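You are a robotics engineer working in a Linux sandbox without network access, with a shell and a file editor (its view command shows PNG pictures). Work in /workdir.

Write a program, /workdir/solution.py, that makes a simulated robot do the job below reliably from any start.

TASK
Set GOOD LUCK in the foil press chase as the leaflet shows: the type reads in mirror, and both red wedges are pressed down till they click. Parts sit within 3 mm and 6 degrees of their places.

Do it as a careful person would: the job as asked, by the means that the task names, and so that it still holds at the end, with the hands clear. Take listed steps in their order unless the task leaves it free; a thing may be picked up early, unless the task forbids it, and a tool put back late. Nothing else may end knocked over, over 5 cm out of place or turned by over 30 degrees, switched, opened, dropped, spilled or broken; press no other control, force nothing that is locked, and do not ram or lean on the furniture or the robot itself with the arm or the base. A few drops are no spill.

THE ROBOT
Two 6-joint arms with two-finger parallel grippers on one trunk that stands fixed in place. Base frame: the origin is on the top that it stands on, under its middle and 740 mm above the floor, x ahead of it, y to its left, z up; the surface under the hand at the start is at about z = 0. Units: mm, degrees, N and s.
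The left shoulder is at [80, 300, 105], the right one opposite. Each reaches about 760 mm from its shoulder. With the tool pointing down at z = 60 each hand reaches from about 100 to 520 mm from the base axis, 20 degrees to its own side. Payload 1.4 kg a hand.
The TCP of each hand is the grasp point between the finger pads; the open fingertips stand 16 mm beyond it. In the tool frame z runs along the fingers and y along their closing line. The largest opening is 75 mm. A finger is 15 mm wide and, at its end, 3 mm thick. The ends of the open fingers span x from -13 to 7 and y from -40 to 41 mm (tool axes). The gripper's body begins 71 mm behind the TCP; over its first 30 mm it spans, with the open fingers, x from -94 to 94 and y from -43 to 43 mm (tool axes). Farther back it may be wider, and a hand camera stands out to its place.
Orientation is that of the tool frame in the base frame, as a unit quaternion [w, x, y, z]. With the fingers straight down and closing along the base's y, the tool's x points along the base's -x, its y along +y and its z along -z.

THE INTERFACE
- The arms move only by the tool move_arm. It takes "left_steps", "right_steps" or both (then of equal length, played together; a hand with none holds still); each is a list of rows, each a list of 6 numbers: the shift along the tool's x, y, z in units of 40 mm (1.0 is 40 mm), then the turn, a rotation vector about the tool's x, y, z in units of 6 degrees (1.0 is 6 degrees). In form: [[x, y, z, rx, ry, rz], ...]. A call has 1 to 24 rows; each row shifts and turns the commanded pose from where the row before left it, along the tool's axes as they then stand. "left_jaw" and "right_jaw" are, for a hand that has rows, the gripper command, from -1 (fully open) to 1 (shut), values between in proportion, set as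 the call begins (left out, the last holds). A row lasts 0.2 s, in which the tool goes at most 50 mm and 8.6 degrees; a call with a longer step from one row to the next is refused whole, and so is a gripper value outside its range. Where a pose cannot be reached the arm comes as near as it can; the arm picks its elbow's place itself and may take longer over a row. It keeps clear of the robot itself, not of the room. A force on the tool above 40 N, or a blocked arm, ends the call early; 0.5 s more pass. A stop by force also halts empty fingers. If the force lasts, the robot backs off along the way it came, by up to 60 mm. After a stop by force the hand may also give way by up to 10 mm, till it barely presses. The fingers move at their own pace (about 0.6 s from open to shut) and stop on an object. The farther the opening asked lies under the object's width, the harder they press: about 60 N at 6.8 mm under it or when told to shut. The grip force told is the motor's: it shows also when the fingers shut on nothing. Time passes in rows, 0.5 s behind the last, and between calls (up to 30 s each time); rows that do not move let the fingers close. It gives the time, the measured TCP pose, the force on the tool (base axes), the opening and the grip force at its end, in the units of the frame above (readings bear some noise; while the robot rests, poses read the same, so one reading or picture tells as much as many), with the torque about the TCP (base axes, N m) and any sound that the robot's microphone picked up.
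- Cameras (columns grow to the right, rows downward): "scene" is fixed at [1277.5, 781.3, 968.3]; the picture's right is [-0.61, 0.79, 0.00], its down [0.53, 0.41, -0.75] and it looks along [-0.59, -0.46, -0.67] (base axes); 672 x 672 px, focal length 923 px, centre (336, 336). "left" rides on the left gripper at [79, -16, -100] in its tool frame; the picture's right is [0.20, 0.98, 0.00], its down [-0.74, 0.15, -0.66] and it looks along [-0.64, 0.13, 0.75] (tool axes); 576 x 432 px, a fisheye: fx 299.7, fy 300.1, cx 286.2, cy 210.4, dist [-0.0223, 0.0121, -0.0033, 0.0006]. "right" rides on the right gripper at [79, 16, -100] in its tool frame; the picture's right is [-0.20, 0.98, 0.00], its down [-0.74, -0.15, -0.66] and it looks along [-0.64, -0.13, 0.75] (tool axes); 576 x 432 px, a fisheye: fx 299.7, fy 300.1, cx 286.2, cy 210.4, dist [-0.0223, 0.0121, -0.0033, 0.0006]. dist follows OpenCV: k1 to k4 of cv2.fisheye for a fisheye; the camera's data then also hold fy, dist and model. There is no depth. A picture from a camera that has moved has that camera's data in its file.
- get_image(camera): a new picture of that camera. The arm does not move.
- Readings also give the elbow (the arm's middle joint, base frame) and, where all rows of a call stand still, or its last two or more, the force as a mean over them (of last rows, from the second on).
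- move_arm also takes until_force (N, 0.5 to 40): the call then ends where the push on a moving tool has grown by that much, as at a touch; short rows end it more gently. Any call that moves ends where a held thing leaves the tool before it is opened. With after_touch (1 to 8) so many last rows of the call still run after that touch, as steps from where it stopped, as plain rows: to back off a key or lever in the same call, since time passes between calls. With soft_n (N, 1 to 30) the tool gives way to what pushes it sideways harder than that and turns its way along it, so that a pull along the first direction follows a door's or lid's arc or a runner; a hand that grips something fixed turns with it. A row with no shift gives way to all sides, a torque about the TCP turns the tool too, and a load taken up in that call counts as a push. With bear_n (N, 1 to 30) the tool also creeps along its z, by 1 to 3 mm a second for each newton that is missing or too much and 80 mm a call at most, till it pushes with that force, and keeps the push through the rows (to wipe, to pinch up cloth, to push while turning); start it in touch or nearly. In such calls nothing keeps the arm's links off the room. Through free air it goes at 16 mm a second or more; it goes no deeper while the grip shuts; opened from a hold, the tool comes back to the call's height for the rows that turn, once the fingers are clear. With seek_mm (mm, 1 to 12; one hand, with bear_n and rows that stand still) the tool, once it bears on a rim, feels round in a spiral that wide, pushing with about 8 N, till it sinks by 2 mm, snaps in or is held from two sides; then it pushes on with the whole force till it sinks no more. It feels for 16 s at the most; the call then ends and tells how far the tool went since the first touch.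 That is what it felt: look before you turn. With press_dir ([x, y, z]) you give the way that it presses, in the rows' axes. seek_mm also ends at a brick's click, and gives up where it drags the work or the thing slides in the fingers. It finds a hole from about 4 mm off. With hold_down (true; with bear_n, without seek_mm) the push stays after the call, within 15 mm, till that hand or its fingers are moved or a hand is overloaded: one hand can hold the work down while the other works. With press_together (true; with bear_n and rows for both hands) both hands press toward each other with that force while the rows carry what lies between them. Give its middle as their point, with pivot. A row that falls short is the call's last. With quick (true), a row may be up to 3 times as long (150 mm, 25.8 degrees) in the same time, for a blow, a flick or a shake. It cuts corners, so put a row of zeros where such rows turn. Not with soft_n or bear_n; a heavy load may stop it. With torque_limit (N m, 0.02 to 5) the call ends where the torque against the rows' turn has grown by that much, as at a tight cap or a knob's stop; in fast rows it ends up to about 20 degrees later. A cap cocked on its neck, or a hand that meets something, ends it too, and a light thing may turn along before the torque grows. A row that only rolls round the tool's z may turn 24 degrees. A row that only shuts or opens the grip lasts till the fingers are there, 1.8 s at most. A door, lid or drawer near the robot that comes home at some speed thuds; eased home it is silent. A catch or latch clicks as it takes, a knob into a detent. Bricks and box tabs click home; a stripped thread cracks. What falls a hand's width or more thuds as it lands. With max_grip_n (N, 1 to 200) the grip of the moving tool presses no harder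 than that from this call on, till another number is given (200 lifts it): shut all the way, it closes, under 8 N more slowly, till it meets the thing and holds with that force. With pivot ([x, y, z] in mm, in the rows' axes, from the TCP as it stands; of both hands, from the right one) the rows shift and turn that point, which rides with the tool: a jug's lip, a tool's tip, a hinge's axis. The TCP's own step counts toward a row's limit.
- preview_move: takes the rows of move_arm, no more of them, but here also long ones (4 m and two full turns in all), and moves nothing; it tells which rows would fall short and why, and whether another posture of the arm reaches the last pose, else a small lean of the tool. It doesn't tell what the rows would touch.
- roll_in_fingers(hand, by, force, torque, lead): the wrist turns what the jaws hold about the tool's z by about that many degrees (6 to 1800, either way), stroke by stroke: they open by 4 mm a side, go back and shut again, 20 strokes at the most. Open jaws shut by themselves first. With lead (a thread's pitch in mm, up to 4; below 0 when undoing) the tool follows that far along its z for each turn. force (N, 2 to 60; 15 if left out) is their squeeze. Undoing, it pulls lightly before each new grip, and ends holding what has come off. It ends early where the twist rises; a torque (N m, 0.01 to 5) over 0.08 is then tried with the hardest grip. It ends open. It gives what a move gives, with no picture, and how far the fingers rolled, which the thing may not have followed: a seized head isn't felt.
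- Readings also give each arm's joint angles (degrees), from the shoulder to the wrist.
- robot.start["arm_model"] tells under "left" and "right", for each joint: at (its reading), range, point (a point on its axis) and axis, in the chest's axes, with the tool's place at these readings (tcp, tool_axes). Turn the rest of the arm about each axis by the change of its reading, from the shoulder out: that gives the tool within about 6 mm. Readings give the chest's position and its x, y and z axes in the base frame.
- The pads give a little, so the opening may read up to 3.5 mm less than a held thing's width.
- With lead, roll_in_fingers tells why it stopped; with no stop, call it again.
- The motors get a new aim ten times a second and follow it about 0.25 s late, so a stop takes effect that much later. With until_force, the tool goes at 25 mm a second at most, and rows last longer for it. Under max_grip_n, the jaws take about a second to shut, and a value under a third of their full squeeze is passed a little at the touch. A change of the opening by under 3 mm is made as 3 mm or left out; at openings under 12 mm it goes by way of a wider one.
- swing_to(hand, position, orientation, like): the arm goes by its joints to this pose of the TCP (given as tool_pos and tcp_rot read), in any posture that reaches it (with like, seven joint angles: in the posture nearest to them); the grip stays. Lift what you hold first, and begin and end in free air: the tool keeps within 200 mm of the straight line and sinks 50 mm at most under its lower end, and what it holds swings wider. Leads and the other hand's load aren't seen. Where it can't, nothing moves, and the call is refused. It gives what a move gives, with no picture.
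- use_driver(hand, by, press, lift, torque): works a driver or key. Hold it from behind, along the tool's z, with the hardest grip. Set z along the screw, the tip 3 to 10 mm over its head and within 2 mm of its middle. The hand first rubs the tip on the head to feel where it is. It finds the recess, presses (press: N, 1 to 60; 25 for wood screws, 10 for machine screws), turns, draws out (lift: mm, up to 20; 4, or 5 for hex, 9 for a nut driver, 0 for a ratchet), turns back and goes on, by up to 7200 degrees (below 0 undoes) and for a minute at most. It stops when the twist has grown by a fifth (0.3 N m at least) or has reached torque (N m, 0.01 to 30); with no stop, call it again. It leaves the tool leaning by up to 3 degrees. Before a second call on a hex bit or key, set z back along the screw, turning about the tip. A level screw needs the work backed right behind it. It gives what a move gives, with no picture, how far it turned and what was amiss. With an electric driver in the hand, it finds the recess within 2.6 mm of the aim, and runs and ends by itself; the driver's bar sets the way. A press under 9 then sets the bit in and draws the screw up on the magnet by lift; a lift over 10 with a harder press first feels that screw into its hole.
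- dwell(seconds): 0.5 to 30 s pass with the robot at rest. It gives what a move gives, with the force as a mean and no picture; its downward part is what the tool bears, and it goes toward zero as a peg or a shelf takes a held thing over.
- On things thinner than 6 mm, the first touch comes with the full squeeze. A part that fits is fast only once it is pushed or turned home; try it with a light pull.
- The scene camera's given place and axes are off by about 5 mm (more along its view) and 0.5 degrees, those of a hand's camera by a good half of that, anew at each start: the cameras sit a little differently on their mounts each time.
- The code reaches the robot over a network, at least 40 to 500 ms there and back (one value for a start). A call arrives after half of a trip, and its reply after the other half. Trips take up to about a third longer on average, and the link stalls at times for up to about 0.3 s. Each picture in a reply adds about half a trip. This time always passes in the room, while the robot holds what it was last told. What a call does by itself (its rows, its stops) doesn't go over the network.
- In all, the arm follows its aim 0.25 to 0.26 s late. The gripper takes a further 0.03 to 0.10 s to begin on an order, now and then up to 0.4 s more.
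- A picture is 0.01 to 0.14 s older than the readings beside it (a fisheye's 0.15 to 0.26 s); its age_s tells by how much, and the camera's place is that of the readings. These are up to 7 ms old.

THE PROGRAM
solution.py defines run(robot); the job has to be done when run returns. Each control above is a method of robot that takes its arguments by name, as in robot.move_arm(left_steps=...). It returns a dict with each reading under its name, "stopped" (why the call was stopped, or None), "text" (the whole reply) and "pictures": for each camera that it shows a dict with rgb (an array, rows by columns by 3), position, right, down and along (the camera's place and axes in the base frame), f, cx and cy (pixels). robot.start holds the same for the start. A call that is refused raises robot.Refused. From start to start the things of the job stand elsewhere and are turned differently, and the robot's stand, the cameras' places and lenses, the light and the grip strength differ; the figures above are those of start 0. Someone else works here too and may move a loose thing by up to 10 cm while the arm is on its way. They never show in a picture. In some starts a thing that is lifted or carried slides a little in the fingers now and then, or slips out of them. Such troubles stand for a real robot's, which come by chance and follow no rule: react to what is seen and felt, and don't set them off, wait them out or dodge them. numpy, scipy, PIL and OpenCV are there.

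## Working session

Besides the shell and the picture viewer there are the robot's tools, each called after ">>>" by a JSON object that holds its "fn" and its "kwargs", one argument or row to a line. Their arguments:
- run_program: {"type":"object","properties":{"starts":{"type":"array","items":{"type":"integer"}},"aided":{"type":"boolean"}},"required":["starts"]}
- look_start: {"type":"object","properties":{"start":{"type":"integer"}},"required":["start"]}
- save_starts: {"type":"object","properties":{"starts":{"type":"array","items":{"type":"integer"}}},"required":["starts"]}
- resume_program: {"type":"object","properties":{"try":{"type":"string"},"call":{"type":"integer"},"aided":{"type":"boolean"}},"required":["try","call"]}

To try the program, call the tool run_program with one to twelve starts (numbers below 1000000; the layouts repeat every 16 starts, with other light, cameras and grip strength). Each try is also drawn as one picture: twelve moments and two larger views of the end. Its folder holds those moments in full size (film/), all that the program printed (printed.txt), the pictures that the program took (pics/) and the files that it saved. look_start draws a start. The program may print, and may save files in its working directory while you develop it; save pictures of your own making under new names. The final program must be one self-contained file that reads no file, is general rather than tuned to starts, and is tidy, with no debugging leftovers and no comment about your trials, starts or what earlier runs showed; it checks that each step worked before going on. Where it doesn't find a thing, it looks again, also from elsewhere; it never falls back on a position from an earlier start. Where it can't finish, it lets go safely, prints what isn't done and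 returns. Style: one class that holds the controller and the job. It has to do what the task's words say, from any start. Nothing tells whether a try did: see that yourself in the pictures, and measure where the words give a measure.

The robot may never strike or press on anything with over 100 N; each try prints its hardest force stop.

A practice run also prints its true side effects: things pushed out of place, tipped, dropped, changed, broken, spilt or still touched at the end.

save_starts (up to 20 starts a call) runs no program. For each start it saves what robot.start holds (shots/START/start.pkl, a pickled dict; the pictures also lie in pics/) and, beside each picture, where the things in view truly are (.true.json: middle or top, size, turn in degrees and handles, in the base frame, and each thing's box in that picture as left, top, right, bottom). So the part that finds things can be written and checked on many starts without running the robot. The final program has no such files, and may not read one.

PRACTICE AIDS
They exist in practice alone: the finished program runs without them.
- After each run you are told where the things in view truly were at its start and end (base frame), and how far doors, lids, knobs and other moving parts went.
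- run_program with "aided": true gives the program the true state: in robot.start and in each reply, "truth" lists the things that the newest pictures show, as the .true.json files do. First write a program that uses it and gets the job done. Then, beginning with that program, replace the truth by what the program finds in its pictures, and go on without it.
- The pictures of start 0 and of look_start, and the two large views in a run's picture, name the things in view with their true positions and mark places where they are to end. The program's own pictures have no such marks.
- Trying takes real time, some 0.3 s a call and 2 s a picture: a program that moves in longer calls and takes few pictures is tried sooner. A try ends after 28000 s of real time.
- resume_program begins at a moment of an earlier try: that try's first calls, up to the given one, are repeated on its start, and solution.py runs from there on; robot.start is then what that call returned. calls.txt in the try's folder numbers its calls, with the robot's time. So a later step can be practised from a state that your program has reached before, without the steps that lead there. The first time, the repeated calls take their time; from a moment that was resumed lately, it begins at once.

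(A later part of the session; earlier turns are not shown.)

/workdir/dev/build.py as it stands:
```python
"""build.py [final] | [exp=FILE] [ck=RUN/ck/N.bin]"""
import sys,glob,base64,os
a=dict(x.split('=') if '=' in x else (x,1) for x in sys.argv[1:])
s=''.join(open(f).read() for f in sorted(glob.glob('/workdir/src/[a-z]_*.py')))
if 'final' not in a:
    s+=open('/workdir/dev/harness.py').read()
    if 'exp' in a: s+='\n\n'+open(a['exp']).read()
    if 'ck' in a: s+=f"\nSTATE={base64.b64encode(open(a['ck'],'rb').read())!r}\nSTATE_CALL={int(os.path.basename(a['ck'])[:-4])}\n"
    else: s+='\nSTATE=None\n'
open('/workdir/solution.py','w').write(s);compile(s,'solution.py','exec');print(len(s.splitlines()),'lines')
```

```bash
cd /workdir && python dev/build.py && cat dev/sum.sh && ls runs | tail -3 && cat dev/harness.py | head -150
```

```text
2053 lines
#!/bin/bash
for d in /workdir/runs/$1*; do echo -n "$(basename $d | cut -d_ -f2): "; grep -E '> enter|< enter|!! the|WIDE|raised|STOPPED|> lock|> drag|> put_aside|> set_down|< grip False|PRINT|Error' $d/trace.txt | sed -E 's/.*> enter <([a-zA-Z]+)>.*/ \1/; s/.*< enter True.*/+/; s/.*< enter False.*/-/; s/^\[([0-9]+)\] !! the (.*) slipped.*/[\1 SLIP \2]/; s/.*! set_part raised.*//; s/^\[([0-9]+)\] ! (\S+) raised (.*)/[\1 \2: \3]/; s/.*held (\S+) .*WIDE/[WIDE \1]/; s/.*STOPPED.*held thing.*//; s/ *\[([0-9]+)\] STOPPED.*/[\1 STOP]/; s/.*> lock.*/!/; s/.*> drag.*/(drag)/; s/.*> put_aside.*/(aside)/; s/.*> set_down.*/./; s/^\[([0-9]+)\] < grip False.*/(\1 nogrip)/; s/PRINT GOOD.*/ OK/' | tr -d '\n' | cut -c1-${W:-700}; echo; done
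027_start61
028_start51
029_start61


# ======== development harness (not part of the final program)
import pickle, os, time, traceback, base64, zlib, sys
np.set_printoptions(precision=2, suppress=True, linewidth=200)
TRACE = []
LOOKS = {}
SAVE_LOOKS = True


_print = print
def print(*a, **k):
    _print(*a, **k); say('PRINT', *a)


def say(*a, **k):
    TRACE.append(' '.join(map(str, a)))
    with open(TRACE_FILE, 'a') as f: f.write(TRACE[-1] + '\n')


TRACE_FILE = 'trace.txt'


class Logged:
    def __init__(s, robot):
        s.r, s.log, s.n, s.truth = robot, [], 0, None
        s.Refused = robot.Refused
        s.start = robot.start
        s.truth = robot.start.get('truth')
        s.log.append(('start', {}, s.strip(robot.start)))

    def strip(s, r):
        r = dict(r)
        r['pictures'] = {c: {**p, 'rgb': cv2.imencode('.png', p['rgb'])[1]} for c, p in r.get('pictures', {}).items()}
        return r

    def __getattr__(s, name):
        def call(**k):
            s.n += 1
            try:
                r = getattr(s.r, name)(**k)
            except s.Refused as e:
                s.log.append((name, k, ('refused', str(e)))); say('REFUSED', e); raise
            s.log.append((name, k, s.strip(r)))
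            if r.get('truth'): s.truth = r['truth']
            if name == 'preview_move':
                if 'short' in r['text']: say(f'  [{s.n}] preview', r['text'][:110])
            elif name != 'get_image':
                if r.get('stopped'): say(f'  [{s.n}] STOPPED', r['stopped'])
                for key in r:
                    if 'sound' in key or 'heard' in key: say(f'  [{s.n}]', key, r[key])
            return r
        return call


def overlay(J, view, tag=''):
    im = view.image.astype(np.uint8)[..., ::-1].copy()
    im = cv2.resize(im, None, fx=2, fy=2, interpolation=cv2.INTER_CUBIC)
    for t in J.parts + [J.chase, J.leaflet]:
        if t:
            for a in visible_edges(view, t.shape, J.pose_of(t)).pixels:
                cv2.circle(im, tuple(np.round(((a + .5) * 2 - .5) * 16).astype(int)), 14,
                           (255, 255, 0) if t.seen is view else (0, 0, 255), -1, cv2.LINE_AA, 4)
    cv2.putText(im, f'{J.robot.n} {tag}', (3, 22), 0, .8, (0, 255, 255), 2)
    os.makedirs(DBG, exist_ok=True)
    cv2.imwrite(f'{DBG}/{J.robot.n:04d}.jpg', im, [cv2.IMWRITE_JPEG_QUALITY, 85])


def describe(a):
    if isinstance(a, Record):
        if hasattr(a, 'shape'): return f'<{a.name}>'
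        if hasattr(a, 'stroke'): return f'<{a.hand} nip {a.grasp[:3, 3].round()} z {a.grasp[:3, 2].round(2)} skew {a.skew:.0f} stroke {a.stroke.round()}>'
        if hasattr(a, 'grasp'): return f'<{a.hand} lean {np.degrees(np.arctan2(-a.grasp[2,0], -a.grasp[2,2])):.0f} seats {a.seats} n {a.count} skew {a.skew} goal {a.goal[:2,3].round()}>'
        return '<rec>'
    if isinstance(a, np.ndarray) and a.shape == (4, 4): return f'{a[:3,3].round(1)}h{heading(a[:,0]):.0f}'
    if callable(a): return "fn"
    if isinstance(a, (list, tuple)): return " ".join(map(describe, a))
    return str(a)[:60]


def traced(name):
    old = getattr(TypeSetter, name, None)
    if not old: return
    def new(J, *a, **k):
        t0 = time.process_time()
        say(f"[{J.robot.n}] {J.reply['clock']:.0f}s > {name}", *map(describe, a), flush=True)
        try:
            r = old(J, *a, **k)
        except RuntimeError as e:
            say(f'[{J.robot.n}] ! {name} raised', e); raise
        if r is not None or name == 'plan': say(f'[{J.robot.n}] < {name}', describe(r), f'cpu {time.process_time() - t0:.1f}')
        return r
    setattr(TypeSetter, name, new)


_look = TypeSetter.look
def look(J, hand, *a, **k):
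    old = list(J.parts)
    if SAVE_LOOKS: LOOKS[J.robot.n + 1] = (freeze(J), hand, [[i for i, p in enumerate(J.parts) if p is x] if isinstance(x, Record) else x for x in a])
    t0 = time.process_time()
    v = _look(J, hand, *a, **k)
    isin = lambda p, l: any(p is o for o in l)
    new = [(p.name, p.face, *J.middle_of(p)[:2].round().astype(int).tolist()) for p in J.parts if not isin(p, old)]
    gone = [p.name for p in old if not isin(p, J.parts)]
    say(f'  [{J.robot.n}] look {hand}', describe(J.tool(hand)), 'C' if J.chase.seen is v else '-', 'L' if J.leaflet and J.leaflet.seen is v else '-',
          ' '.join(p.name + {'bench': '', 'chase': '*'}.get(p.where, '^') for p in J.parts if p.seen is v and isin(p, old)), f'NEW {new}' if new else '', f'GONE {gone}' if gone else '', f'{time.process_time() - t0:.1f}s')
    overlay(J, v)
    return v
TypeSetter.look = look
for _n in ('find_fixtures', 'survey', 'plan', 'grip', 'plan_drag', 'set_down', 'insert', 'set_part', 'lock', 'check', 'let_go', 'drag', 'put_aside', 'recover', 'drive_no', 'enter', 'advance_no'): traced(_n)
DBG = 'dbg'


def show_map(J):
    for p in J.parts: say('   ', p.name, p.where, p.face, J.middle_of(p).round(1), round(heading(J.pose_of(p)[:, 0]), 1))
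    say('    chase', J.state[J.chase.slots], 'leaflet', J.leaflet and J.state[J.leaflet.slots])
    for h in SIDE: say('   ', h, J.errors(h))


def freeze(J):
    d = dict(vars(J)); d.pop('robot'); d['stands'] = []
    d['views'] = {c: Record(**{k: x for k, x in vars(v).items() if k in ('bend', 'focal', 'centre', 'camera')}) for c, v in J.views.items()}
    import copy
    d = copy.copy(d); memo = {}
    def cp(t):
        if t is None: return None
        if id(t) not in memo: memo[id(t)] = Record(**{**vars(t), 'seen': None, 'shape': None})
        return memo[id(t)]
    d['parts'] = [cp(p) for p in J.parts]; d['chase'] = cp(J.chase); d['leaflet'] = cp(J.leaflet)
    d['held'] = {h: cp(p) for h, p in J.held.items()}
    d['reply'] = {k: x for k, x in J.reply.items() if k != 'pictures'}
    return zlib.compress(pickle.dumps(d), 1)


def thaw(J, blob):
    vars(J).update(pickle.loads(zlib.decompress(blob)))
    for p in J.parts: p.shape = SHAPES[p.name]
    J.chase.shape = CHASE
    if J.leaflet: J.leaflet.shape = LEAFLET


def checkpoint(J):
    os.makedirs('ck', exist_ok=True)
    open(f'ck/{J.robot.n}.bin', 'wb').write(freeze(J)); say(f'[{J.robot.n}] checkpoint')


_lead = TypeSetter.lead
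def lead(J, part, *a, **k):
    r = _lead(J, part, *a, **k); h = part.where; seat = J.dev_seat
    if np.linalg.norm(J.offset(part, seat)[:3]) < 25: say(f'    [{J.robot.n}] stage', part.name, 'at', J.offset(part, seat).round(1), 'F', (J.pose_of(J.chase)[:3, :3].T @ J.reply[h + '_wrist_force']).round(1), 'open', J.reply[h + '_opening'])
```

>>> {"fn": "run_program", "kwargs": {
  "starts": [65,68,71,72,73]
}}

```text
start 65: the program ran to its end; ended at 842 s after 509 calls; force stops 0; side effects: none; picture: runs/030_start65/film.png
truly, at the start (base frame, mm): line spacing bar middle [338.0, 232.0, 5.0], turned -6.0 degrees; end spacer middle [340.0, -314.0, 10.0], turned 30.0 degrees; letter o type block middle [312.0, 132.0, 12.0], turned 108.0 degrees; letter o type block middle [137.0, 110.0, 12.0], turned 176.0 degrees; letter d type block middle [387.0, -148.0, 12.0], turned -97.0 degrees; end spacer middle [349.0, 5.0, 10.0], turned 83.0 degrees; letter l type block middle [138.0, 173.0, 12.0], turned -34.0 degrees; letter u type block middle [108.0, -31.0, 12.0], turned -105.0 degrees; letter c type block middle [304.0, 385.0, 12.0], turned 88.0 degrees; letter k type block middle [264.0, 137.0, 12.0], turned -112.0 degrees; locking wedge middle [316.0, -144.0, 7.0], turned -35.0 degrees; locking wedge middle [352.0, 75.0, 7.0], turned 108.0 degrees; letter t type block middle [260.0, -220.0, 12.0], turned -94.0 degrees; letter e type block middle [200.0, 160.0, 12.0], turned -90.0 degrees; leaflet middle [557.0, -31.0, 133.0], turned -97.0 degrees
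truly, at the end (base frame, mm): line spacing bar middle [235.0, 0.0, 11.0], turned -90.0 degrees; end spacer middle [213.0, -52.0, 16.0], turned 90.0 degrees; letter g type block middle [257.0, -35.0, 18.0], turned -90.0 degrees; letter o type block middle [257.0, 10.0, 18.0], turned 90.0 degrees; letter o type block middle [257.0, -13.0, 18.0], turned -90.0 degrees; letter d type block middle [257.0, 32.0, 18.0], turned -90.0 degrees; end spacer middle [257.0, -52.0, 16.0], turned 90.0 degrees; letter l type block middle [213.0, -37.0, 18.0], turned -90.0 degrees; letter u type block middle [213.0, -15.0, 18.0], turned -90.0 degrees; letter c type block middle [213.0, 7.0, 18.0], turned -90.0 degrees; letter k type block middle [213.0, 31.0, 18.0], turned -90.0 degrees; locking wedge middle [213.0, 51.0, 17.0], turned 90.0 degrees; locking wedge middle [257.0, 51.0, 17.0], turned 90.0 degrees; letter t type block middle [260.0, -220.0, 12.0], turned -94.0 degrees; letter e type block middle [200.0, 160.0, 12.0], turned -90.0 degrees; leaflet middle [557.0, -31.0, 133.0], turned -97.0 degrees
GOOD LUCK is set, and both wedges have clicked.

start 68: the program ran to its end; ended at 1451 s after 815 calls; force stops 0; side effects: none; picture: runs/030_start68/film.png
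truly, at the start (base frame, mm): line spacing bar middle [396.0, 107.0, 5.0], turned -113.0 degrees; end spacer middle [396.0, -4.0, 10.0], turned 131.0 degrees; letter g type block middle [275.0, 236.0, 12.0], turned 126.0 degrees; letter o type block middle [159.0, 38.0, 12.0], turned -68.0 degrees; letter o type block middle [408.0, -172.0, 12.0], turned -121.0 degrees; letter d type block middle [199.0, 179.0, 12.0], turned -172.0 degrees; end spacer middle [329.0, -351.0, 10.0], turned -62.0 degrees; letter l type block middle [412.0, 341.0, 12.0], turned -129.0 degrees; letter u type block middle [75.0, -100.0, 12.0], turned 82.0 degrees; letter c type block middle [227.0, 390.0, 12.0], turned 118.0 degrees; letter k type block middle [358.0, 283.0, 12.0], turned 129.0 degrees; locking wedge middle [382.0, -255.0, 7.0], turned -71.0 degrees; locking wedge middle [470.0, -304.0, 7.0], turned -70.0 degrees; letter t type block middle [310.0, -220.0, 12.0], turned -94.0 degrees; letter e type block middle [250.0, 160.0, 12.0], turned -90.0 degrees; leaflet middle [584.0, 68.0, 133.0], turned -98.0 degrees
truly, at the end (base frame, mm): line spacing bar middle [285.0, 0.0, 11.0], turned -90.0 degrees; end spacer middle [307.0, -52.0, 16.0], turned 90.0 degrees; letter g type block middle [307.0, -35.0, 18.0], turned -90.0 degrees; letter o type block middle [307.0, 10.0, 18.0], turned -90.0 degrees; letter o type block middle [307.0, -13.0, 18.0], turned -90.0 degrees; letter d type block middle [307.0, 32.0, 18.0], turned -90.0 degrees; end spacer middle [263.0, -52.0, 16.0], turned 90.0 degrees; letter l type block middle [263.0, -37.0, 18.0], turned -90.0 degrees; letter u type block middle [263.0, -15.0, 18.0], turned -90.0 degrees; letter c type block middle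 [263.0, 7.0, 18.0], turned -90.0 degrees; letter k type block middle [263.0, 31.0, 18.0], turned -90.0 degrees; locking wedge middle [307.0, 51.0, 17.0], turned -90.0 degrees; locking wedge middle [263.0, 51.0, 17.0], turned -90.0 degrees; letter t type block middle [310.0, -220.0, 12.0], turned -94.0 degrees; letter e type block middle [250.0, 160.0, 12.0], turned -90.0 degrees; leaflet middle [584.0, 68.0, 133.0], turned -98.0 degrees
GOOD LUCK is set, and both wedges have clicked.

start 71: the program ran to its end; ended at 839 s after 511 calls; force stops 0; side effects: none; picture: runs/030_start71/film.png
truly, at the start (base frame, mm): line spacing bar middle [424.0, 496.0, 5.0], turned -135.0 degrees; end spacer middle [414.0, -17.0, 10.0], turned 5.0 degrees; letter g type block middle [154.0, 171.0, 12.0], turned -42.0 degrees; letter o type block middle [412.0, 124.0, 12.0], turned -165.0 degrees; letter d type block middle [335.0, -30.0, 12.0], turned -80.0 degrees; end spacer middle [243.0, -208.0, 10.0], turned 147.0 degrees; letter l type block middle [418.0, 245.0, 12.0], turned 2.0 degrees; letter u type block middle [165.0, -199.0, 12.0], turned 5.0 degrees; letter c type block middle [361.0, 242.0, 12.0], turned 175.0 degrees; letter k type block middle [284.0, 392.0, 12.0], turned 56.0 degrees; locking wedge middle [423.0, 58.0, 7.0], turned 58.0 degrees; locking wedge middle [408.0, 191.0, 7.0], turned 66.0 degrees; letter e type block middle [250.0, 260.0, 12.0], turned -90.0 degrees; letter t type block middle [310.0, -120.0, 12.0], turned -94.0 degrees; leaflet middle [572.0, 133.0, 133.0], turned -93.0 degrees
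truly, at the end (base frame, mm): line spacing bar middle [285.0, 100.0, 11.0], turned 90.0 degrees; end spacer middle [307.0, 48.0, 16.0], turned 90.0 degrees; letter g type block middle [307.0, 65.0, 18.0], turned -90.0 degrees; letter o type block middle [307.0, 87.0, 18.0], turned 90.0 degrees; letter o type block middle [307.0, 110.0, 18.0], turned 90.0 degrees; letter d type block middle [307.0, 133.0, 18.0], turned -90.0 degrees; end spacer middle [263.0, 47.0, 16.0], turned -90.0 degrees; letter l type block middle [263.0, 63.0, 18.0], turned -90.0 degrees; letter u type block middle [263.0, 85.0, 18.0], turned -90.0 degrees; letter c type block middle [263.0, 107.0, 18.0], turned -90.0 degrees; letter k type block middle [263.0, 130.0, 18.0], turned -90.0 degrees; locking wedge middle [307.0, 151.0, 17.0], turned 90.0 degrees; locking wedge middle [263.0, 151.0, 17.0], turned 90.0 degrees; letter e type block middle [250.0, 260.0, 12.0], turned -90.0 degrees; letter t type block middle [310.0, -120.0, 12.0], turned -94.0 degrees; leaflet middle [572.0, 133.0, 133.0], turned -93.0 degrees
GOOD LUCK is set, and both wedges have clicked.

start 72: the program ran to its end; ended at 698 s after 434 calls; force stops 0; side effects: none; picture: runs/030_start72/film.png
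truly, at the start (base frame, mm): line spacing bar middle [126.0, 181.0, 5.0], turned 173.0 degrees; end spacer middle [305.0, -271.0, 10.0], turned 123.0 degrees; letter g type block middle [384.0, -1.0, 12.0], turned -71.0 degrees; letter o type block middle [420.0, 396.0, 12.0], turned 61.0 degrees; letter o type block middle [375.0, 163.0, 12.0], turned -89.0 degrees; letter d type block middle [179.0, 101.0, 12.0], turned 161.0 degrees; end spacer middle [109.0, -169.0, 10.0], turned -147.0 degrees; letter l type block middle [223.0, 355.0, 12.0], turned 104.0 degrees; letter u type block middle [310.0, -89.0, 12.0], turned 169.0 degrees; letter c type block middle [365.0, 388.0, 12.0], turned 105.0 degrees; letter k type block middle [354.0, 260.0, 12.0], turned 20.0 degrees; locking wedge middle [174.0, -180.0, 7.0], turned -24.0 degrees; locking wedge middle [400.0, -119.0, 7.0], turned 19.0 degrees; letter t type block middle [310.0, -170.0, 12.0], turned -94.0 degrees; letter e type block middle [250.0, 210.0, 12.0], turned -90.0 degrees; leaflet middle [610.0, 58.0, 133.0], turned -90.0 degrees
truly, at the end (base frame, mm): line spacing bar middle [285.0, 50.0, 11.0], turned 90.0 degrees; end spacer middle [307.0, -2.0, 16.0], turned -90.0 degrees; letter g type block middle [307.0, 15.0, 18.0], turned -90.0 degrees; letter o type block middle [307.0, 60.0, 18.0], turned -90.0 degrees; letter o type block middle [307.0, 37.0, 18.0], turned -90.0 degrees; letter d type block middle [307.0, 82.0, 18.0], turned -90.0 degrees; end spacer middle [263.0, -2.0, 16.0], turned -90.0 degrees; letter l type block middle [263.0, 13.0, 18.0], turned -90.0 degrees; letter u type block middle [263.0, 35.0, 18.0], turned -90.0 degrees; letter c type block middle [263.0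, 57.0, 18.0], turned -90.0 degrees; letter k type block middle [263.0, 81.0, 18.0], turned -90.0 degrees; locking wedge middle [263.0, 101.0, 17.0], turned -90.0 degrees; locking wedge middle [307.0, 101.0, 17.0], turned -90.0 degrees; letter e type block middle [250.0, 210.0, 12.0], turned -90.0 degrees; letter t type block middle [310.0, -170.0, 12.0], turned -94.0 degrees; leaflet middle [610.0, 58.0, 133.0], turned -90.0 degrees
GOOD LUCK is set, and both wedges have clicked.

start 73: the program ran to its end; ended at 840 s after 495 calls; force stops 0; side effects: none; picture: runs/030_start73/film.png
truly, at the start (base frame, mm): line spacing bar middle [300.0, 310.0, 5.0], turned -39.0 degrees; end spacer middle [405.0, -100.0, 10.0], turned 138.0 degrees; letter g type block middle [421.0, 309.0, 12.0], turned 90.0 degrees; letter o type block middle [150.0, 22.0, 12.0], turned -2.0 degrees; letter o type block middle [403.0, -355.0, 12.0], turned 93.0 degrees; letter d type block middle [149.0, 87.0, 12.0], turned -24.0 degrees; end spacer middle [280.0, -296.0, 10.0], turned 39.0 degrees; letter l type block middle [95.0, 151.0, 12.0], turned 24.0 degrees; letter u type block middle [422.0, -195.0, 12.0], turned -52.0 degrees; letter k type block middle [482.0, 220.0, 12.0], turned -47.0 degrees; locking wedge middle [188.0, 150.0, 7.0], turned 11.0 degrees; locking wedge middle [279.0, -139.0, 7.0], turned 61.0 degrees; letter t type block middle [310.0, -220.0, 12.0], turned -94.0 degrees; letter e type block middle [250.0, 160.0, 12.0], turned -90.0 degrees; leaflet middle [596.0, -89.0, 133.0], turned -91.0 degrees
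truly, at the end (base frame, mm): line spacing bar middle [285.0, 0.0, 11.0], turned -90.0 degrees; end spacer middle [307.0, -52.0, 16.0], turned -90.0 degrees; letter g type block middle [307.0, -35.0, 18.0], turned -90.0 degrees; letter o type block middle [307.0, -13.0, 18.0], turned 90.0 degrees; letter o type block middle [307.0, 10.0, 18.0], turned -90.0 degrees; letter d type block middle [307.0, 32.0, 18.0], turned -90.0 degrees; end spacer middle [263.0, -52.0, 16.0], turned 90.0 degrees; letter l type block middle [263.0, -37.0, 18.0], turned -90.0 degrees; letter u type block middle [263.0, -15.0, 18.0], turned -90.0 degrees; letter c type block middle [263.0, 7.0, 18.0], turned -90.0 degrees; letter k type block middle [263.0, 31.0, 18.0], turned -90.0 degrees; locking wedge middle [263.0, 51.0, 17.0], turned 89.0 degrees; locking wedge middle [307.0, 51.0, 17.0], turned -91.0 degrees; letter t type block middle [310.0, -220.0, 12.0], turned -94.0 degrees; letter e type block middle [250.0, 160.0, 12.0], turned -90.0 degrees; leaflet middle [596.0, -89.0, 133.0], turned -91.0 degrees
GOOD LUCK is set, and both wedges have clicked.
```

```bash
cd /workdir && dev/sum.sh 030
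```

```text
start65:  bar+ spacer+ spacer+(128 nogrip).[WIDE G] G+ O+ O+ D+. L+ U+ C+ K+. wedge+.. wedge+ OK

start68:  bar+(65 nogrip)(71 nogrip)(81 nogrip)(91 nogrip)(101 nogrip)(111 nogrip)(121 nogrip)(133 nogrip)(143 nogrip)(153 nogrip)(163 nogrip)(173 nogrip)(185 nogrip)(198 nogrip) spacer+(285 nogrip)(295 nogrip)(305 nogrip)(315 nogrip)(327 nogrip) spacer+. G+ O+ O+. D+. L+. U+ C+. K+.. wedge+(768 nogrip). wedge+ OK

start71:  bar+ spacer+ spacer+ G+ O+. O+ D+ L+. U+. C+ K+. wedge+.. wedge+ OK

start72:  bar+ spacer+ spacer+ G+ O+ O+ D+ L+ U+ C+ K+. wedge+.. wedge+ OK

start73:  bar+ spacer+ spacer+ G+ O+ O+ D+ L+ U+. C+. K+.. wedge+.. wedge+ OK
```

>>> {"fn": "run_program", "kwargs": {
  "starts": [74,75,76,78,79]
}}

```text
start 74: the program ran to its end; ended at 819 s after 486 calls; force stops 0; side effects: none; picture: runs/031_start74/film.png
truly, at the start (base frame, mm): line spacing bar middle [154.0, 209.0, 5.0], turned 66.0 degrees; end spacer middle [235.0, -243.0, 10.0], turned -150.0 degrees; letter g type block middle [462.0, -47.0, 12.0], turned -24.0 degrees; letter o type block middle [378.0, -13.0, 12.0], turned -111.0 degrees; letter o type block middle [306.0, -333.0, 12.0], turned -131.0 degrees; letter d type block middle [81.0, -58.0, 12.0], turned 113.0 degrees; end spacer middle [410.0, -297.0, 10.0], turned -148.0 degrees; letter l type block middle [425.0, -1.0, 12.0], turned 88.0 degrees; letter u type block middle [369.0, -130.0, 12.0], turned -48.0 degrees; letter c type block middle [405.0, 118.0, 12.0], turned 6.0 degrees; letter k type block middle [189.0, 1.0, 12.0], turned -166.0 degrees; locking wedge middle [240.0, -133.0, 7.0], turned 167.0 degrees; locking wedge middle [194.0, -194.0, 7.0], turned 21.0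 degrees; letter t type block middle [310.0, -220.0, 12.0], turned -94.0 degrees; letter e type block middle [250.0, 160.0, 12.0], turned -90.0 degrees; leaflet middle [610.0, 50.0, 133.0], turned -86.0 degrees
truly, at the end (base frame, mm): line spacing bar middle [285.0, 0.0, 11.0], turned -90.0 degrees; end spacer middle [235.0, -243.0, 10.0], turned -150.0 degrees; letter g type block middle [462.0, -47.0, 12.0], turned -24.0 degrees; letter o type block middle [378.0, -13.0, 12.0], turned -111.0 degrees; letter o type block middle [306.0, -333.0, 12.0], turned -131.0 degrees; letter d type block middle [81.0, -58.0, 12.0], turned 113.0 degrees; end spacer middle [410.0, -297.0, 10.0], turned -148.0 degrees; letter l type block middle [425.0, -1.0, 12.0], turned 88.0 degrees; letter u type block middle [369.0, -130.0, 12.0], turned -48.0 degrees; letter c type block middle [405.0, 118.0, 12.0], turned 6.0 degrees; letter k type block middle [189.0, 1.0, 12.0], turned -166.0 degrees; locking wedge middle [240.0, -133.0, 7.0], turned 167.0 degrees; locking wedge middle [194.0, -194.0, 7.0], turned 21.0 degrees; letter t type block middle [310.0, -220.0, 12.0], turned -94.0 degrees; letter e type block middle [250.0, 160.0, 12.0], turned -90.0 degrees; leaflet middle [610.0, 50.0, 133.0], turned -86.0 degrees
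Stopped at the bar: it was not seen in the chase, it was not found. Not done: bar, spacer, spacer, G, O, O, D, L, U, C, K, wedge, wedge

start 75: the program ran to its end; ended at 701 s after 404 calls; force stops 0; side effects: none; picture: runs/031_start75/film.png
truly, at the start (base frame, mm): line spacing bar middle [178.0, -62.0, 5.0], turned -174.0 degrees; end spacer middle [466.0, -27.0, 10.0], turned -71.0 degrees; letter g type block middle [194.0, -144.0, 12.0], turned -107.0 degrees; letter o type block middle [390.0, -17.0, 12.0], turned -51.0 degrees; letter o type block middle [337.0, -9.0, 12.0], turned -87.0 degrees; letter d type block middle [611.0, -202.0, 12.0], turned -56.0 degrees; end spacer middle [665.0, -62.0, 10.0], turned -62.0 degrees; letter l type block middle [302.0, -203.0, 12.0], turned 14.0 degrees; letter u type block middle [480.0, -264.0, 12.0], turned 45.0 degrees; letter c type block middle [165.0, 1.0, 12.0], turned -120.0 degrees; letter k type block middle [415.0, -266.0, 12.0], turned 82.0 degrees; locking wedge middle [541.0, -19.0, 7.0], turned 99.0 degrees; locking wedge middle [560.0, -119.0, 7.0], turned -54.0 degrees; leaflet middle [472.0, 169.0, 133.0], turned 8.0 degrees; letter e type block middle [240.0, -150.0, 12.0], turned 0.0 degrees; letter t type block middle [620.0, -90.0, 12.0], turned -4.0 degrees
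truly, at the end (base frame, mm): line spacing bar middle [400.0, -115.0, 11.0], turned 180.0 degrees; end spacer middle [452.0, -93.0, 16.0], turned -180.0 degrees; letter g type block middle [435.0, -93.0, 18.0], turned 0.0 degrees; letter o type block middle [412.0, -93.0, 18.0], turned -180.0 degrees; letter o type block middle [345.0, -47.0, 13.0], turned -102.0 degrees; letter d type block middle [611.0, -202.0, 12.0], turned -56.0 degrees; end spacer middle [451.0, -137.0, 16.0], turned 0.0 degrees; letter l type block middle [302.0, -203.0, 12.0], turned 14.0 degrees; letter u type block middle [480.0, -264.0, 12.0], turned 45.0 degrees; letter c type block middle [165.0, 1.0, 12.0], turned -120.0 degrees; letter k type block middle [415.0, -266.0, 12.0], turned 82.0 degrees; locking wedge middle [541.0, -19.0, 7.0], turned 99.0 degrees; locking wedge middle [560.0, -119.0, 7.0], turned -54.0 degrees; letter e type block middle [240.0, -150.0, 12.0], turned 0.0 degrees; leaflet middle [472.0, 169.0, 133.0], turned 8.0 degrees; leaflet middle [400.0, 621.0, 133.0], turned -180.0 degrees
Stopped at the O: the O slipped out of the fingers, it was not found. Not done: O, D, L, U, C, K, wedge, wedge

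start 76: the program ran to its end; ended at 1644 s after 899 calls; force stops 0; side effects: none; picture: runs/031_start76/film.png
truly, at the start (base frame, mm): line spacing bar middle [194.0, 108.0, 5.0], turned -89.0 degrees; end spacer middle [258.0, -254.0, 10.0], turned 103.0 degrees; letter g type block middle [123.0, 125.0, 12.0], turned 86.0 degrees; letter o type block middle [380.0, 276.0, 12.0], turned -63.0 degrees; letter o type block middle [336.0, -297.0, 12.0], turned 175.0 degrees; letter d type block middle [226.0, -138.0, 12.0], turned 38.0 degrees; end spacer middle [305.0, 143.0, 10.0], turned 33.0 degrees; letter l type block middle [226.0, -210.0, 12.0], turned -44.0 degrees; letter u type block middle [392.0, -2.0, 12.0], turned -164.0 degrees; letter c type block middle [139.0, 198.0, 12.0], turned -12.0 degrees; letter k type block middle [223.0, 328.0, 12.0], turned -169.0 degrees; locking wedge middle [378.0, -102.0, 7.0], turned 116.0 degrees; locking wedge middle [352.0, -193.0, 7.0], turned 171.0 degrees; letter t type block middle [310.0, -220.0, 12.0], turned -94.0 degrees; letter e type block middle [250.0, 160.0, 12.0], turned -90.0 degrees; leaflet middle [554.0, 3.0, 133.0], turned -83.0 degrees
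truly, at the end (base frame, mm): line spacing bar middle [285.0, 0.0, 11.0], turned -90.0 degrees; end spacer middle [263.0, -52.0, 16.0], turned 90.0 degrees; letter g type block middle [307.0, -35.0, 18.0], turned -90.0 degrees; letter o type block middle [307.0, 10.0, 18.0], turned -90.0 degrees; letter o type block middle [307.0, -13.0, 18.0], turned -90.0 degrees; letter d type block middle [307.0, 32.0, 18.0], turned -90.0 degrees; end spacer middle [307.0, -52.0, 16.0], turned -90.0 degrees; letter l type block middle [263.0, -37.0, 18.0], turned -90.0 degrees; letter u type block middle [263.0, -15.0, 18.0], turned -90.0 degrees; letter c type block middle [263.0, 7.0, 18.0], turned -90.0 degrees; letter k type block middle [263.0, 31.0, 18.0], turned -90.0 degrees; locking wedge middle [378.0, -102.0, 7.0], turned 116.0 degrees; locking wedge middle [307.0, 51.0, 17.0], turned 90.0 degrees; letter t type block middle [310.0, -220.0, 12.0], turned -94.0 degrees; letter e type block middle [250.0, 160.0, 12.0], turned -90.0 degrees; leaflet middle [554.0, 3.0, 133.0], turned -83.0 degrees
Stopped at the wedge: it was not found. Not done: wedge

start 78: the program ran to its end; ended at 878 s after 506 calls; force stops 0; side effects: none; picture: runs/031_start78/film.png
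truly, at the start (base frame, mm): line spacing bar middle [349.0, 146.0, 5.0], turned -41.0 degrees; end spacer middle [371.0, -109.0, 10.0], turned -30.0 degrees; letter g type block middle [111.0, 228.0, 12.0], turned -72.0 degrees; letter o type block middle [403.0, -10.0, 12.0], turned -4.0 degrees; letter o type block middle [138.0, 2.0, 12.0], turned 105.0 degrees; letter d type block middle [356.0, -356.0, 12.0], turned -68.0 degrees; end spacer middle [139.0, -90.0, 10.0], turned 17.0 degrees; letter l type block middle [251.0, -168.0, 12.0], turned -148.0 degrees; letter u type block middle [424.0, -295.0, 12.0], turned -10.0 degrees; letter c type block middle [145.0, 104.0, 12.0], turned -117.0 degrees; letter k type block middle [258.0, 325.0, 12.0], turned 90.0 degrees; locking wedge middle [244.0, -353.0, 7.0], turned -91.0 degrees; locking wedge middle [372.0, -57.0, 7.0], turned -69.0 degrees; letter t type block middle [260.0, -220.0, 12.0], turned -94.0 degrees; letter e type block middle [200.0, 160.0, 12.0], turned -90.0 degrees; leaflet middle [562.0, 49.0, 133.0], turned -97.0 degrees
truly, at the end (base frame, mm): line spacing bar middle [235.0, 0.0, 11.0], turned -90.0 degrees; end spacer middle [257.0, -52.0, 16.0], turned 90.0 degrees; letter g type block middle [257.0, -35.0, 18.0], turned -90.0 degrees; letter o type block middle [257.0, -13.0, 18.0], turned 90.0 degrees; letter o type block middle [257.0, 10.0, 18.0], turned 90.0 degrees; letter d type block middle [257.0, 32.0, 18.0], turned -90.0 degrees; end spacer middle [213.0, -52.0, 16.0], turned 90.0 degrees; letter l type block middle [213.0, -37.0, 18.0], turned -90.0 degrees; letter u type block middle [213.0, -15.0, 18.0], turned -90.0 degrees; letter c type block middle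 [213.0, 7.0, 18.0], turned -90.0 degrees; letter k type block middle [213.0, 31.0, 18.0], turned -90.0 degrees; locking wedge middle [213.0, 51.0, 17.0], turned 90.0 degrees; locking wedge middle [257.0, 51.0, 17.0], turned -89.0 degrees; letter t type block middle [260.0, -220.0, 12.0], turned -94.0 degrees; letter e type block middle [200.0, 160.0, 12.0], turned -90.0 degrees; leaflet middle [562.0, 49.0, 133.0], turned -97.0 degrees
GOOD LUCK is set, and both wedges have clicked.

start 79: the program ran to its end; ended at 811 s after 469 calls; force stops 0; side effects: none; picture: runs/031_start79/film.png
truly, at the start (base frame, mm): line spacing bar middle [115.0, 16.0, 5.0], turned 54.0 degrees; end spacer middle [279.0, -355.0, 10.0], turned -145.0 degrees; letter g type block middle [412.0, 287.0, 12.0], turned -77.0 degrees; letter o type block middle [393.0, -88.0, 12.0], turned -145.0 degrees; letter o type block middle [394.0, 216.0, 12.0], turned -173.0 degrees; letter d type block middle [280.0, -165.0, 12.0], turned 86.0 degrees; end spacer middle [351.0, -273.0, 10.0], turned 1.0 degrees; letter l type block middle [434.0, 103.0, 12.0], turned 174.0 degrees; letter u type block middle [487.0, -214.0, 12.0], turned 141.0 degrees; letter c type block middle [359.0, -9.0, 12.0], turned 8.0 degrees; letter k type block middle [108.0, 131.0, 12.0], turned -48.0 degrees; locking wedge middle [439.0, -11.0, 7.0], turned -115.0 degrees; locking wedge middle [313.0, 148.0, 7.0], turned -155.0 degrees; letter t type block middle [310.0, -220.0, 12.0], turned -94.0 degrees; letter e type block middle [250.0, 160.0, 12.0], turned -90.0 degrees; leaflet middle [577.0, 70.0, 133.0], turned -89.0 degrees
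truly, at the end (base frame, mm): line spacing bar middle [285.0, 0.0, 11.0], turned 90.0 degrees; end spacer middle [263.0, -52.0, 16.0], turned -90.0 degrees; letter g type block middle [307.0, -35.0, 18.0], turned -90.0 degrees; letter o type block middle [307.0, -13.0, 18.0], turned -90.0 degrees; letter o type block middle [307.0, 10.0, 18.0], turned 90.0 degrees; letter d type block middle [307.0, 32.0, 18.0], turned -90.0 degrees; end spacer middle [307.0, -52.0, 16.0], turned 90.0 degrees; letter l type block middle [263.0, -37.0, 18.0], turned -90.0 degrees; letter u type block middle [263.0, -15.0, 18.0], turned -90.0 degrees; letter c type block middle [263.0, 7.0, 18.0], turned -90.0 degrees; letter k type block middle [263.0, 31.0, 18.0], turned -90.0 degrees; locking wedge middle [307.0, 51.0, 17.0], turned 90.0 degrees; locking wedge middle [263.0, 51.0, 17.0], turned 90.0 degrees; letter t type block middle [310.0, -220.0, 12.0], turned -94.0 degrees; letter e type block middle [250.0, 160.0, 12.0], turned -90.0 degrees; leaflet middle [577.0, 70.0, 133.0], turned -89.0 degrees
GOOD LUCK is set, and both wedges have clicked.
```

```bash
cd /workdir; W=1200 dev/sum.sh 031; cat dev/tr.sh dev/v.py dev/raw.py dev/py dev/ld.py | head -120
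```

```text
start74: . bar+[92 insert: it was not seen in the chase]PRINT Stopped at the bar: it was not seen in the chase, it was not found. Not done: bar, spacer, spacer, G, O, O, D, L, U, C, K, wedge, wedge

start75:  bar+ spacer+.(101 nogrip) spacer+. G+ O+[203 SLIP O][203 insert: the O slipped out of the fingers]PRINT Stopped at the O: the O slipped out of the fingers, it was not found. Not done: O, D, L, U, C, K, wedge, wedge

start76:  bar+ spacer+ spacer+. G+ O+ O+ D+ L+ U+ C+. K+.. wedge+PRINT Stopped at the wedge: it was not found. Not done: wedge

start78:  bar+ spacer+ spacer+(drag)(116 nogrip)(drag)[120 plan_drag: it is out of reach][120 drag: it is out of reach](drag)[120 plan_drag: it is out of reach][120 drag: it is out of reach](drag) G+ O+ O+ D+ L+. U+ C+ K+.. wedge+.. wedge+ OK

start79:  bar+ spacer+ spacer+ G+ O+ O+ D+. L+ U+ C+ K+.. wedge+.. wedge+ OK

#!/bin/bash
# tr.sh [run-prefix] [grep-pattern] : trace without the map dump, at most $N lines
d=$(ls -d /workdir/runs/${1}* | tail -1); echo $d; grep -v -E '^    \S+ (bench|chase) [0-9]|^    (left|right|chase) \[|checkpoint' $d/trace.txt | grep -E "${2:-.}" | cut -c1-${W:-170} | ${T:-head} -n ${N:-70}
import sys,glob,cv2
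sys.path.insert(0,'/workdir/dev')
from mont import mont
d=sorted(glob.glob(f'/workdir/runs/{sys.argv[1]}*'))[-1];ims=[]
for a in sys.argv[2:]:
    n,*c=a.split(':');im=cv2.imread(f'{d}/dbg/{int(n):04d}.jpg')
    if c:
        x,y,r=map(int,c[0].split(',')) if c[0] else (576,380,260)
        im=cv2.resize(im[max(0,y-r):y+r,max(0,x-r):x+r],(640,640),interpolation=cv2.INTER_CUBIC);cv2.putText(im,n,(3,22),0,.8,(0,255,255),2)
    elif len(sys.argv)>3: im=cv2.resize(im,None,fx=.6,fy=.6,interpolation=cv2.INTER_AREA)
    ims.append(im)
cv2.imwrite('/workdir/dev/m0.png',mont(ims,min(len(ims),2 if len(ims)<5 else 3)))
# raw.py RUN n:x,y,r ...  (coordinates as in the 2x overlays) -> raw crops
R=Replay(sys.argv[1]);ims=[]
for a in sys.argv[2:]:
    n,*c=a.split(':');p=list(unstrip(R.at(int(n))[2])['pictures'].values())[0]
    im=cv2.resize(p['rgb'][...,::-1],None,fx=2,fy=2,interpolation=cv2.INTER_CUBIC)
    if c:
        x,y,r=map(int,c[0].split(',')) if c[0] else (576,380,260)
        im=cv2.resize(cv2.copyMakeBorder(im,r,r,r,r,0)[y:y+2*r,x:x+2*r],(640,640),interpolation=cv2.INTER_CUBIC)
    elif len(sys.argv)>3: im=cv2.resize(im,None,fx=.6,fy=.6,interpolation=cv2.INTER_AREA)
    im=im.copy();cv2.putText(im,n,(3,22),0,.8,(0,255,255),2);ims.append(im)
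cv2.imwrite('/workdir/dev/m0.png',mont(ims,min(len(ims),2 if len(ims)<5 else 3)))
#!/bin/bash
# runs a script with ld.py loaded, output capped
f=$1; shift; (echo "exec(open('/workdir/dev/ld.py').read())"; cat $f) > /tmp/_run_$$.py
python /tmp/_run_$$.py "$@" > /tmp/_out_$$.txt 2> /tmp/_err_$$.txt; cut -c1-${W:-200} /tmp/_out_$$.txt | ${T:-head} -n ${N:-60}; tail -n 6 /tmp/_err_$$.txt | cut -c1-200; rm -f /tmp/_run_$$.py /tmp/_out_$$.txt /tmp/_err_$$.txt
import sys,glob,pickle,time
sys.path.insert(0,'/workdir/dev')
from mont import mont
open('/tmp/all.py','w').write(''.join(open(f).read() for f in sorted(glob.glob('/workdir/src/[a-z]_*.py'))));exec(compile(open('/tmp/all.py').read(),'/tmp/all.py','exec'))
_src=dict(globals())
exec(compile(open('/workdir/dev/harness.py').read(),'/workdir/dev/harness.py','exec'))
TRACE_FILE='/dev/stdout';DBG='/tmp/dbg'
print=_print
def say(*a,**k): print(*a)
def checkpoint(J): pass
def rundir(r): return sorted(glob.glob(f'/workdir/runs/{r}*'))[-1]
def unstrip(r):
    r=dict(r);r['pictures']={c:{**p,'rgb':cv2.imdecode(p['rgb'],1)} for c,p in r.get('pictures',{}).items()};return r
class Replay:
    class Refused(Exception): pass
    def __init__(s,r,n=None):
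        s.log=pickle.load(open(rundir(r)+'/log.pkl','rb'));s.start=unstrip(s.log[0][2])
        cks=[int(f.split('/')[-1][:-4]) for f in glob.glob(rundir(r)+'/ck/*.bin')]
        src=open(rundir(r)+'/solution.py').read()
        s.base=int(src.split('STATE_CALL=')[-1]) if 'STATE_CALL=' in src else 0
        s.n=s.base if n is None else n
    def at(s,n): return s.log[n-s.base]
    def __getattr__(s,name):
        def call(**k):
            s.n+=1;nm,kk,r=s.at(s.n)
            assert nm==name,(s.n,nm,name)
            return unstrip(r)
        return call
def load(r,n=None):
    R=Replay(r,n);J=TypeSetter(R)
    if n is not None: thaw(J,open(f'{rundir(r)}/ck/{n}.bin','rb').read())
    return J
def goto(J,n):
    """takes the readings of the last move before call n"""
    k=n-1
    while J.robot.at(k)[0] in ('get_image','preview_move'): k-=1
    J.take_reply(J.robot.at(k)[2]);J.robot.n=n-1
    for h in SIDE: J.jaw[h]=J.reply[h+'_opening']

def looks(r):
    """yields (n, J, hand, args) with J as it was before each look"""
    global SAVE_LOOKS
    SAVE_LOOKS=False
    R=Replay(r);J=TypeSetter(R)
    for n,(blob,hand,a) in pickle.load(open(rundir(r)+'/looks.pkl','rb')).items():
        thaw(J,blob);R.n=n-1;R.log[n-R.base]
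        yield n,J,hand,[(J.parts[x[0]] if x else None) if isinstance(x,list) else x for x in a]
```

```bash
cd /workdir && N=70 W=160 dev/tr.sh 031_start74 | sed -n 1,70p
```

```text
/workdir/runs/031_start74
[0] 0s > find_fixtures
[3] 0s > survey fn [280.27   2.33  16.  ]
  [6] look right [266.4 -84.9 127. ]h-136 C -  NEW [('wedge', 1, 239, -132), ('T', 0, 309, -219), ('U', 0, 369, -129), ('block', 0, 457, -39), ('O', 0, 378, -11
  [8] look right [386.4  24.5  93.3]h-135 - L O L E NEW [('G', 0, 461, -47)] GONE ['block'] 0.9s
  [10] look right [251.3  29.   87.8]h150 C - K E NEW [('wedge', 1, 192, -194), ('D', 0, 80, -57), ('C', 0, 405, 118), ('spacer', 0, 233, -243)] GONE ['block'] 
  [13] look right [160.1  68.5  88.7]h165 - - K wedge D NEW [('bar', 0, 153, 210)]  0.8s
  [16] look right [ 349.1 -222.4   90.1]h105 - - T spacer wedge spacer NEW [('block', 0, 309, -329)]  0.8s
  [18] look right [ 349.7 -374.9   90.2]h75 - -  NEW [('O', 0, 303, -334)] GONE ['block'] 0.4s
[18] < survey True cpu 10.0
[18] 33s > set_part bar [0. 0. 6.]h0
[18] 33s > survey fn [283.88   0.95  16.  ] 90 8
[18] < survey <bar> cpu 0.0
[18] 33s > plan <bar> [0. 0. 6.]h0 0
[18] < plan <left lean -5 seats True n 1 skew 0 goal [284.   1.]> cpu 0.9
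  [20] preview left hand would fall short: row 8 (row 8: the arm would meet the robot's body; short by 25.0 mm and 0.0 degree
[20] 38s > plan <bar> [0. 0. 6.]h0 0
[20] < plan <left lean -0 seats True n 1 skew 0 goal [284.   1.]> cpu 0.8
  [21] preview left hand would fall short: row 8 (row 8: the arm would meet the robot's body; short by 23.0 mm and 0.0 degree
[21] 38s > plan <bar> [0. 0. 6.]h0 0
[21] < plan <left lean -5 seats True n 1 skew 0 goal [284.   1.]> cpu 0.8
  [22] preview left hand would fall short: row 8 (row 8: the arm would meet the robot's body; short by 24.0 mm and 0.0 degree
[22] 38s > plan <bar> [0. 0. 6.]h0 0
[22] < plan <left lean 10 seats True n 1 skew 0 goal [284.   1.]> cpu 0.8
  [23] preview left hand would fall short: row 8 (row 8: the arm would meet the robot's body; short by 22.0 mm and 0.0 degree
[23] 38s > plan <bar> [0. 0. 6.]h0 0
[23] < plan <left lean 15 seats True n 1 skew 0 goal [284.   1.]> cpu 0.8
  [24] preview left hand would fall short: row 8 (row 8: the arm would meet the robot's body; short by 20.0 mm and 0.0 degree
[24] 38s > plan <bar> [0. 0. 6.]h0 0
[24] < plan <left lean -15 seats False n 2 skew 0 goal [355. 225.]> cpu 0.9
  [25] preview left hand would fall short: row 8 (row 8: the arm would meet the robot's body; short by 28.0 mm and 0.0 degree
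[25] 38s > plan <bar> [0. 0. 6.]h0 15
[25] < plan <left lean -5 seats True n 1 skew 15 goal [284.   1.]> cpu 0.8
  [26] preview left hand would fall short: row 8 (row 8: the arm would meet the robot's body; short by 23.0 mm and 0.0 degree
[26] 38s > plan <bar> [0. 0. 6.]h0 15
[26] < plan <left lean -0 seats True n 1 skew 15 goal [284.   1.]> cpu 0.7
  [27] preview left hand would fall short: row 8 (row 8: the arm would meet the robot's body; short by 20.0 mm and 0.0 degree
[27] 38s > plan <bar> [0. 0. 6.]h0 15
[27] < plan <left lean 5 seats True n 1 skew 15 goal [284.   1.]> cpu 0.9
  [28] preview left hand would fall short: row 8 (row 8: the arm would meet the robot's body; short by 21.0 mm and 0.0 degree
[28] 38s > plan <bar> [0. 0. 6.]h0 15
[28] < plan <left lean -15 seats False n 2 skew 15 goal [355. 225.]> cpu 1.0
  [29] preview left hand would fall short: row 8 (row 8: the arm would meet the robot's body; short by 8.0 mm and 0.0 degrees
[29] 38s > plan <bar> [0. 0. 6.]h0 15
[29] < plan <left lean -20 seats False n 2 skew 15 goal [355. 225.]> cpu 0.9
  [30] preview left hand would fall short: row 8 (row 8: the arm would meet the robot's body; short by 11.0 mm and 0.0 degree
[30] 38s > plan <bar> [0. 0. 6.]h0 15
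[30] < plan <left lean -20 seats False n 2 skew 15 goal [355. 225.]> cpu 0.9
[32] 38s > grip <bar> <left lean -20 seats False n 2 skew 15 goal [355. 225.]>
  [36] look left [132.8 173.2  57.2]h80 C - O E C bar   0.7s
  [38] look left [137.5 169.2  18.1]h80 C - bar   0.1s
  [40] look left [137.8 169.   18.1]h80 C - bar   0.1s
  [42] look left [138. 169.  18.]h80 C - bar   0.1s
[44] < grip True cpu 1.3
[45] 64s > set_down <bar> [355. 225.   0.]h-75
    held bar True [ 0.9  0.   0.5  0.1 -0.1 -0.2] 
  [49] look left [342.2 273.8  57.6]h-75 - - E bar^   0.2s
  [55] look left [340.3 271.9  58.8]h-75 - - E bar   0.3s
[55] 80s > survey fn [285.14   0.91  16.  ] 90 8
[55] < survey <bar> cpu 0.0
[55] 80s > plan <bar> [0. 0. 6.]h0 0
[55] < plan <left lean 5 seats True n 1 skew 0 goal [285.   1.]> cpu 1.0
[55] 80s > grip <bar> <left lean 5 seats True n 1 skew 0 goal [285.   1.]>
  [59] look left [350.8 229.9  61.3]h105 C - E C bar   0.3s
  [61] look left [352.3 228.   21.7]h105 C - bar   0.2s
  [63] look left [351.4 229.   18.8]h105 C - bar   0.1s
  [65] look left [350.8 229.3  17.4]h105 C - bar   0.1s
[66] < grip True cpu 1.0
[67] 97s > insert <bar> [0. 0. 6.]h0 [285.1   0.9   6. ]h-90
    held bar True [ 0.2  0.1  0.7 -0.  -0.  -0. ] 
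```

```bash
cd /workdir && N=110 W=160 dev/tr.sh 031_start74 | sed -n 71,100p; ls runs/031_start74/dbg | sed -n 10,30p | tr '\n' ' '
```

```text
  [69] look left [285.7   1.4  57.6]h89 C L O L K G D bar^   0.6s
[69] 99s > enter <bar> [0. 0. 6.]h0 0
    [70] stage bar at [-1.3 -1.1 18.9 -7.7  3.6  0.4] F [ 0.1  1.2 -1.2] open 17.4
    held bar True [ 0.1  0.2  1.1 -0.1 -0.1  0. ] 
  [71] look left [287.    0.2  42.8]h90 C - bar^   0.1s
    [74] stage bar at [-1.6 -2.3 12.3 -7.7  3.2  0.3] F [-0.7 -0.3 -1.9] open 17.4
    [75] stage bar at [ 1.   0.2 12.  -8.8  4.6  0.2] F [-1.4 -2.  -2.1] open 17.4
    [76] stage bar at [ 1.5 -1.4  5.5 -8.5  1.1  0.5] F [ 5.8  4.4 -1.8] open 17.4
    [77] stage bar at [ 1.1  0.2  4.9 -8.7  1.  -0.1] F [ 3.3  1.1 -0.7] open 17.4
    [78] stage bar at [ 0.7 -0.5  0.9 -1.2  0.1 -0.2] F [ 1.1  1.1 -2.2] open 17.4
    [79] stage bar at [ 0.8 -0.5 -1.5 -0.8 -0.1 -0.2] F [2.4 2.3 0.6] open 17.4
[79] < enter True cpu 0.2
  [83] look left [285.8   0.6  60.6]h90 C L O L K G D   0.5s
[83] 118s > survey fn [284.68  -0.15   9.45] 40 4
  [86] look left [330.2  31.  133.4]h90 C L wedge U O L K G D   0.7s
  [88] look left [273.8  89.2 130.7]h90 C L wedge L E D C   0.8s
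  [90] look left [251.6 -28.4 132.6]h75 C - wedge U O L K G wedge D spacer   0.8s
  [92] look left [273.4  85.1  89.6]h45 C - U O L E G C   0.5s
[92] ! insert raised it was not seen in the chase
[92] 131s > recover
[92] 131s > survey fn [284.88  -0.15   9.45] 90 8
  [95] look left [211.3  38.3  88.8]h30 C - T U O L K E G spacer   1.1s
  [98] look left [271.7  89.3  89.3]h89 C L L E D C   0.5s
  [100] look left [251.2 -26.8 130.6]h76 C - wedge U O L K G wedge D spacer   0.9s
  [103] look left [ 179.4 -147.4   95.1]h60 - - wedge T wedge D spacer O   0.5s
  [106] look left [251.4 187.1  88.5]h60 - L O L E C   0.3s
  [108] look left [326.3  31.3  91.3]h45 C - wedge U O L E G   0.5s
  [111] look left [ 332.3 -167.6  140.7]h71 - - wedge T spacer wedge spacer O   0.4s
  [114] look left [441.5 298.2  88.3]h90 C - E   0.2s
[114] < survey  cpu 5.6
0042.jpg 0049.jpg 0055.jpg 0059.jpg 0061.jpg 0063.jpg 0065.jpg 0069.jpg 0071.jpg 0083.jpg 0086.jpg 0088.jpg 0090.jpg 0092.jpg 0095.jpg 0098.jpg 0100.jpg 0103.jpg 0106.jpg 0108.jpg 0111.jpg 
```

```bash
cd /workdir && dev/py dev/raw.py 031_start74 83 86 88 92
```

```text
(no output)
```

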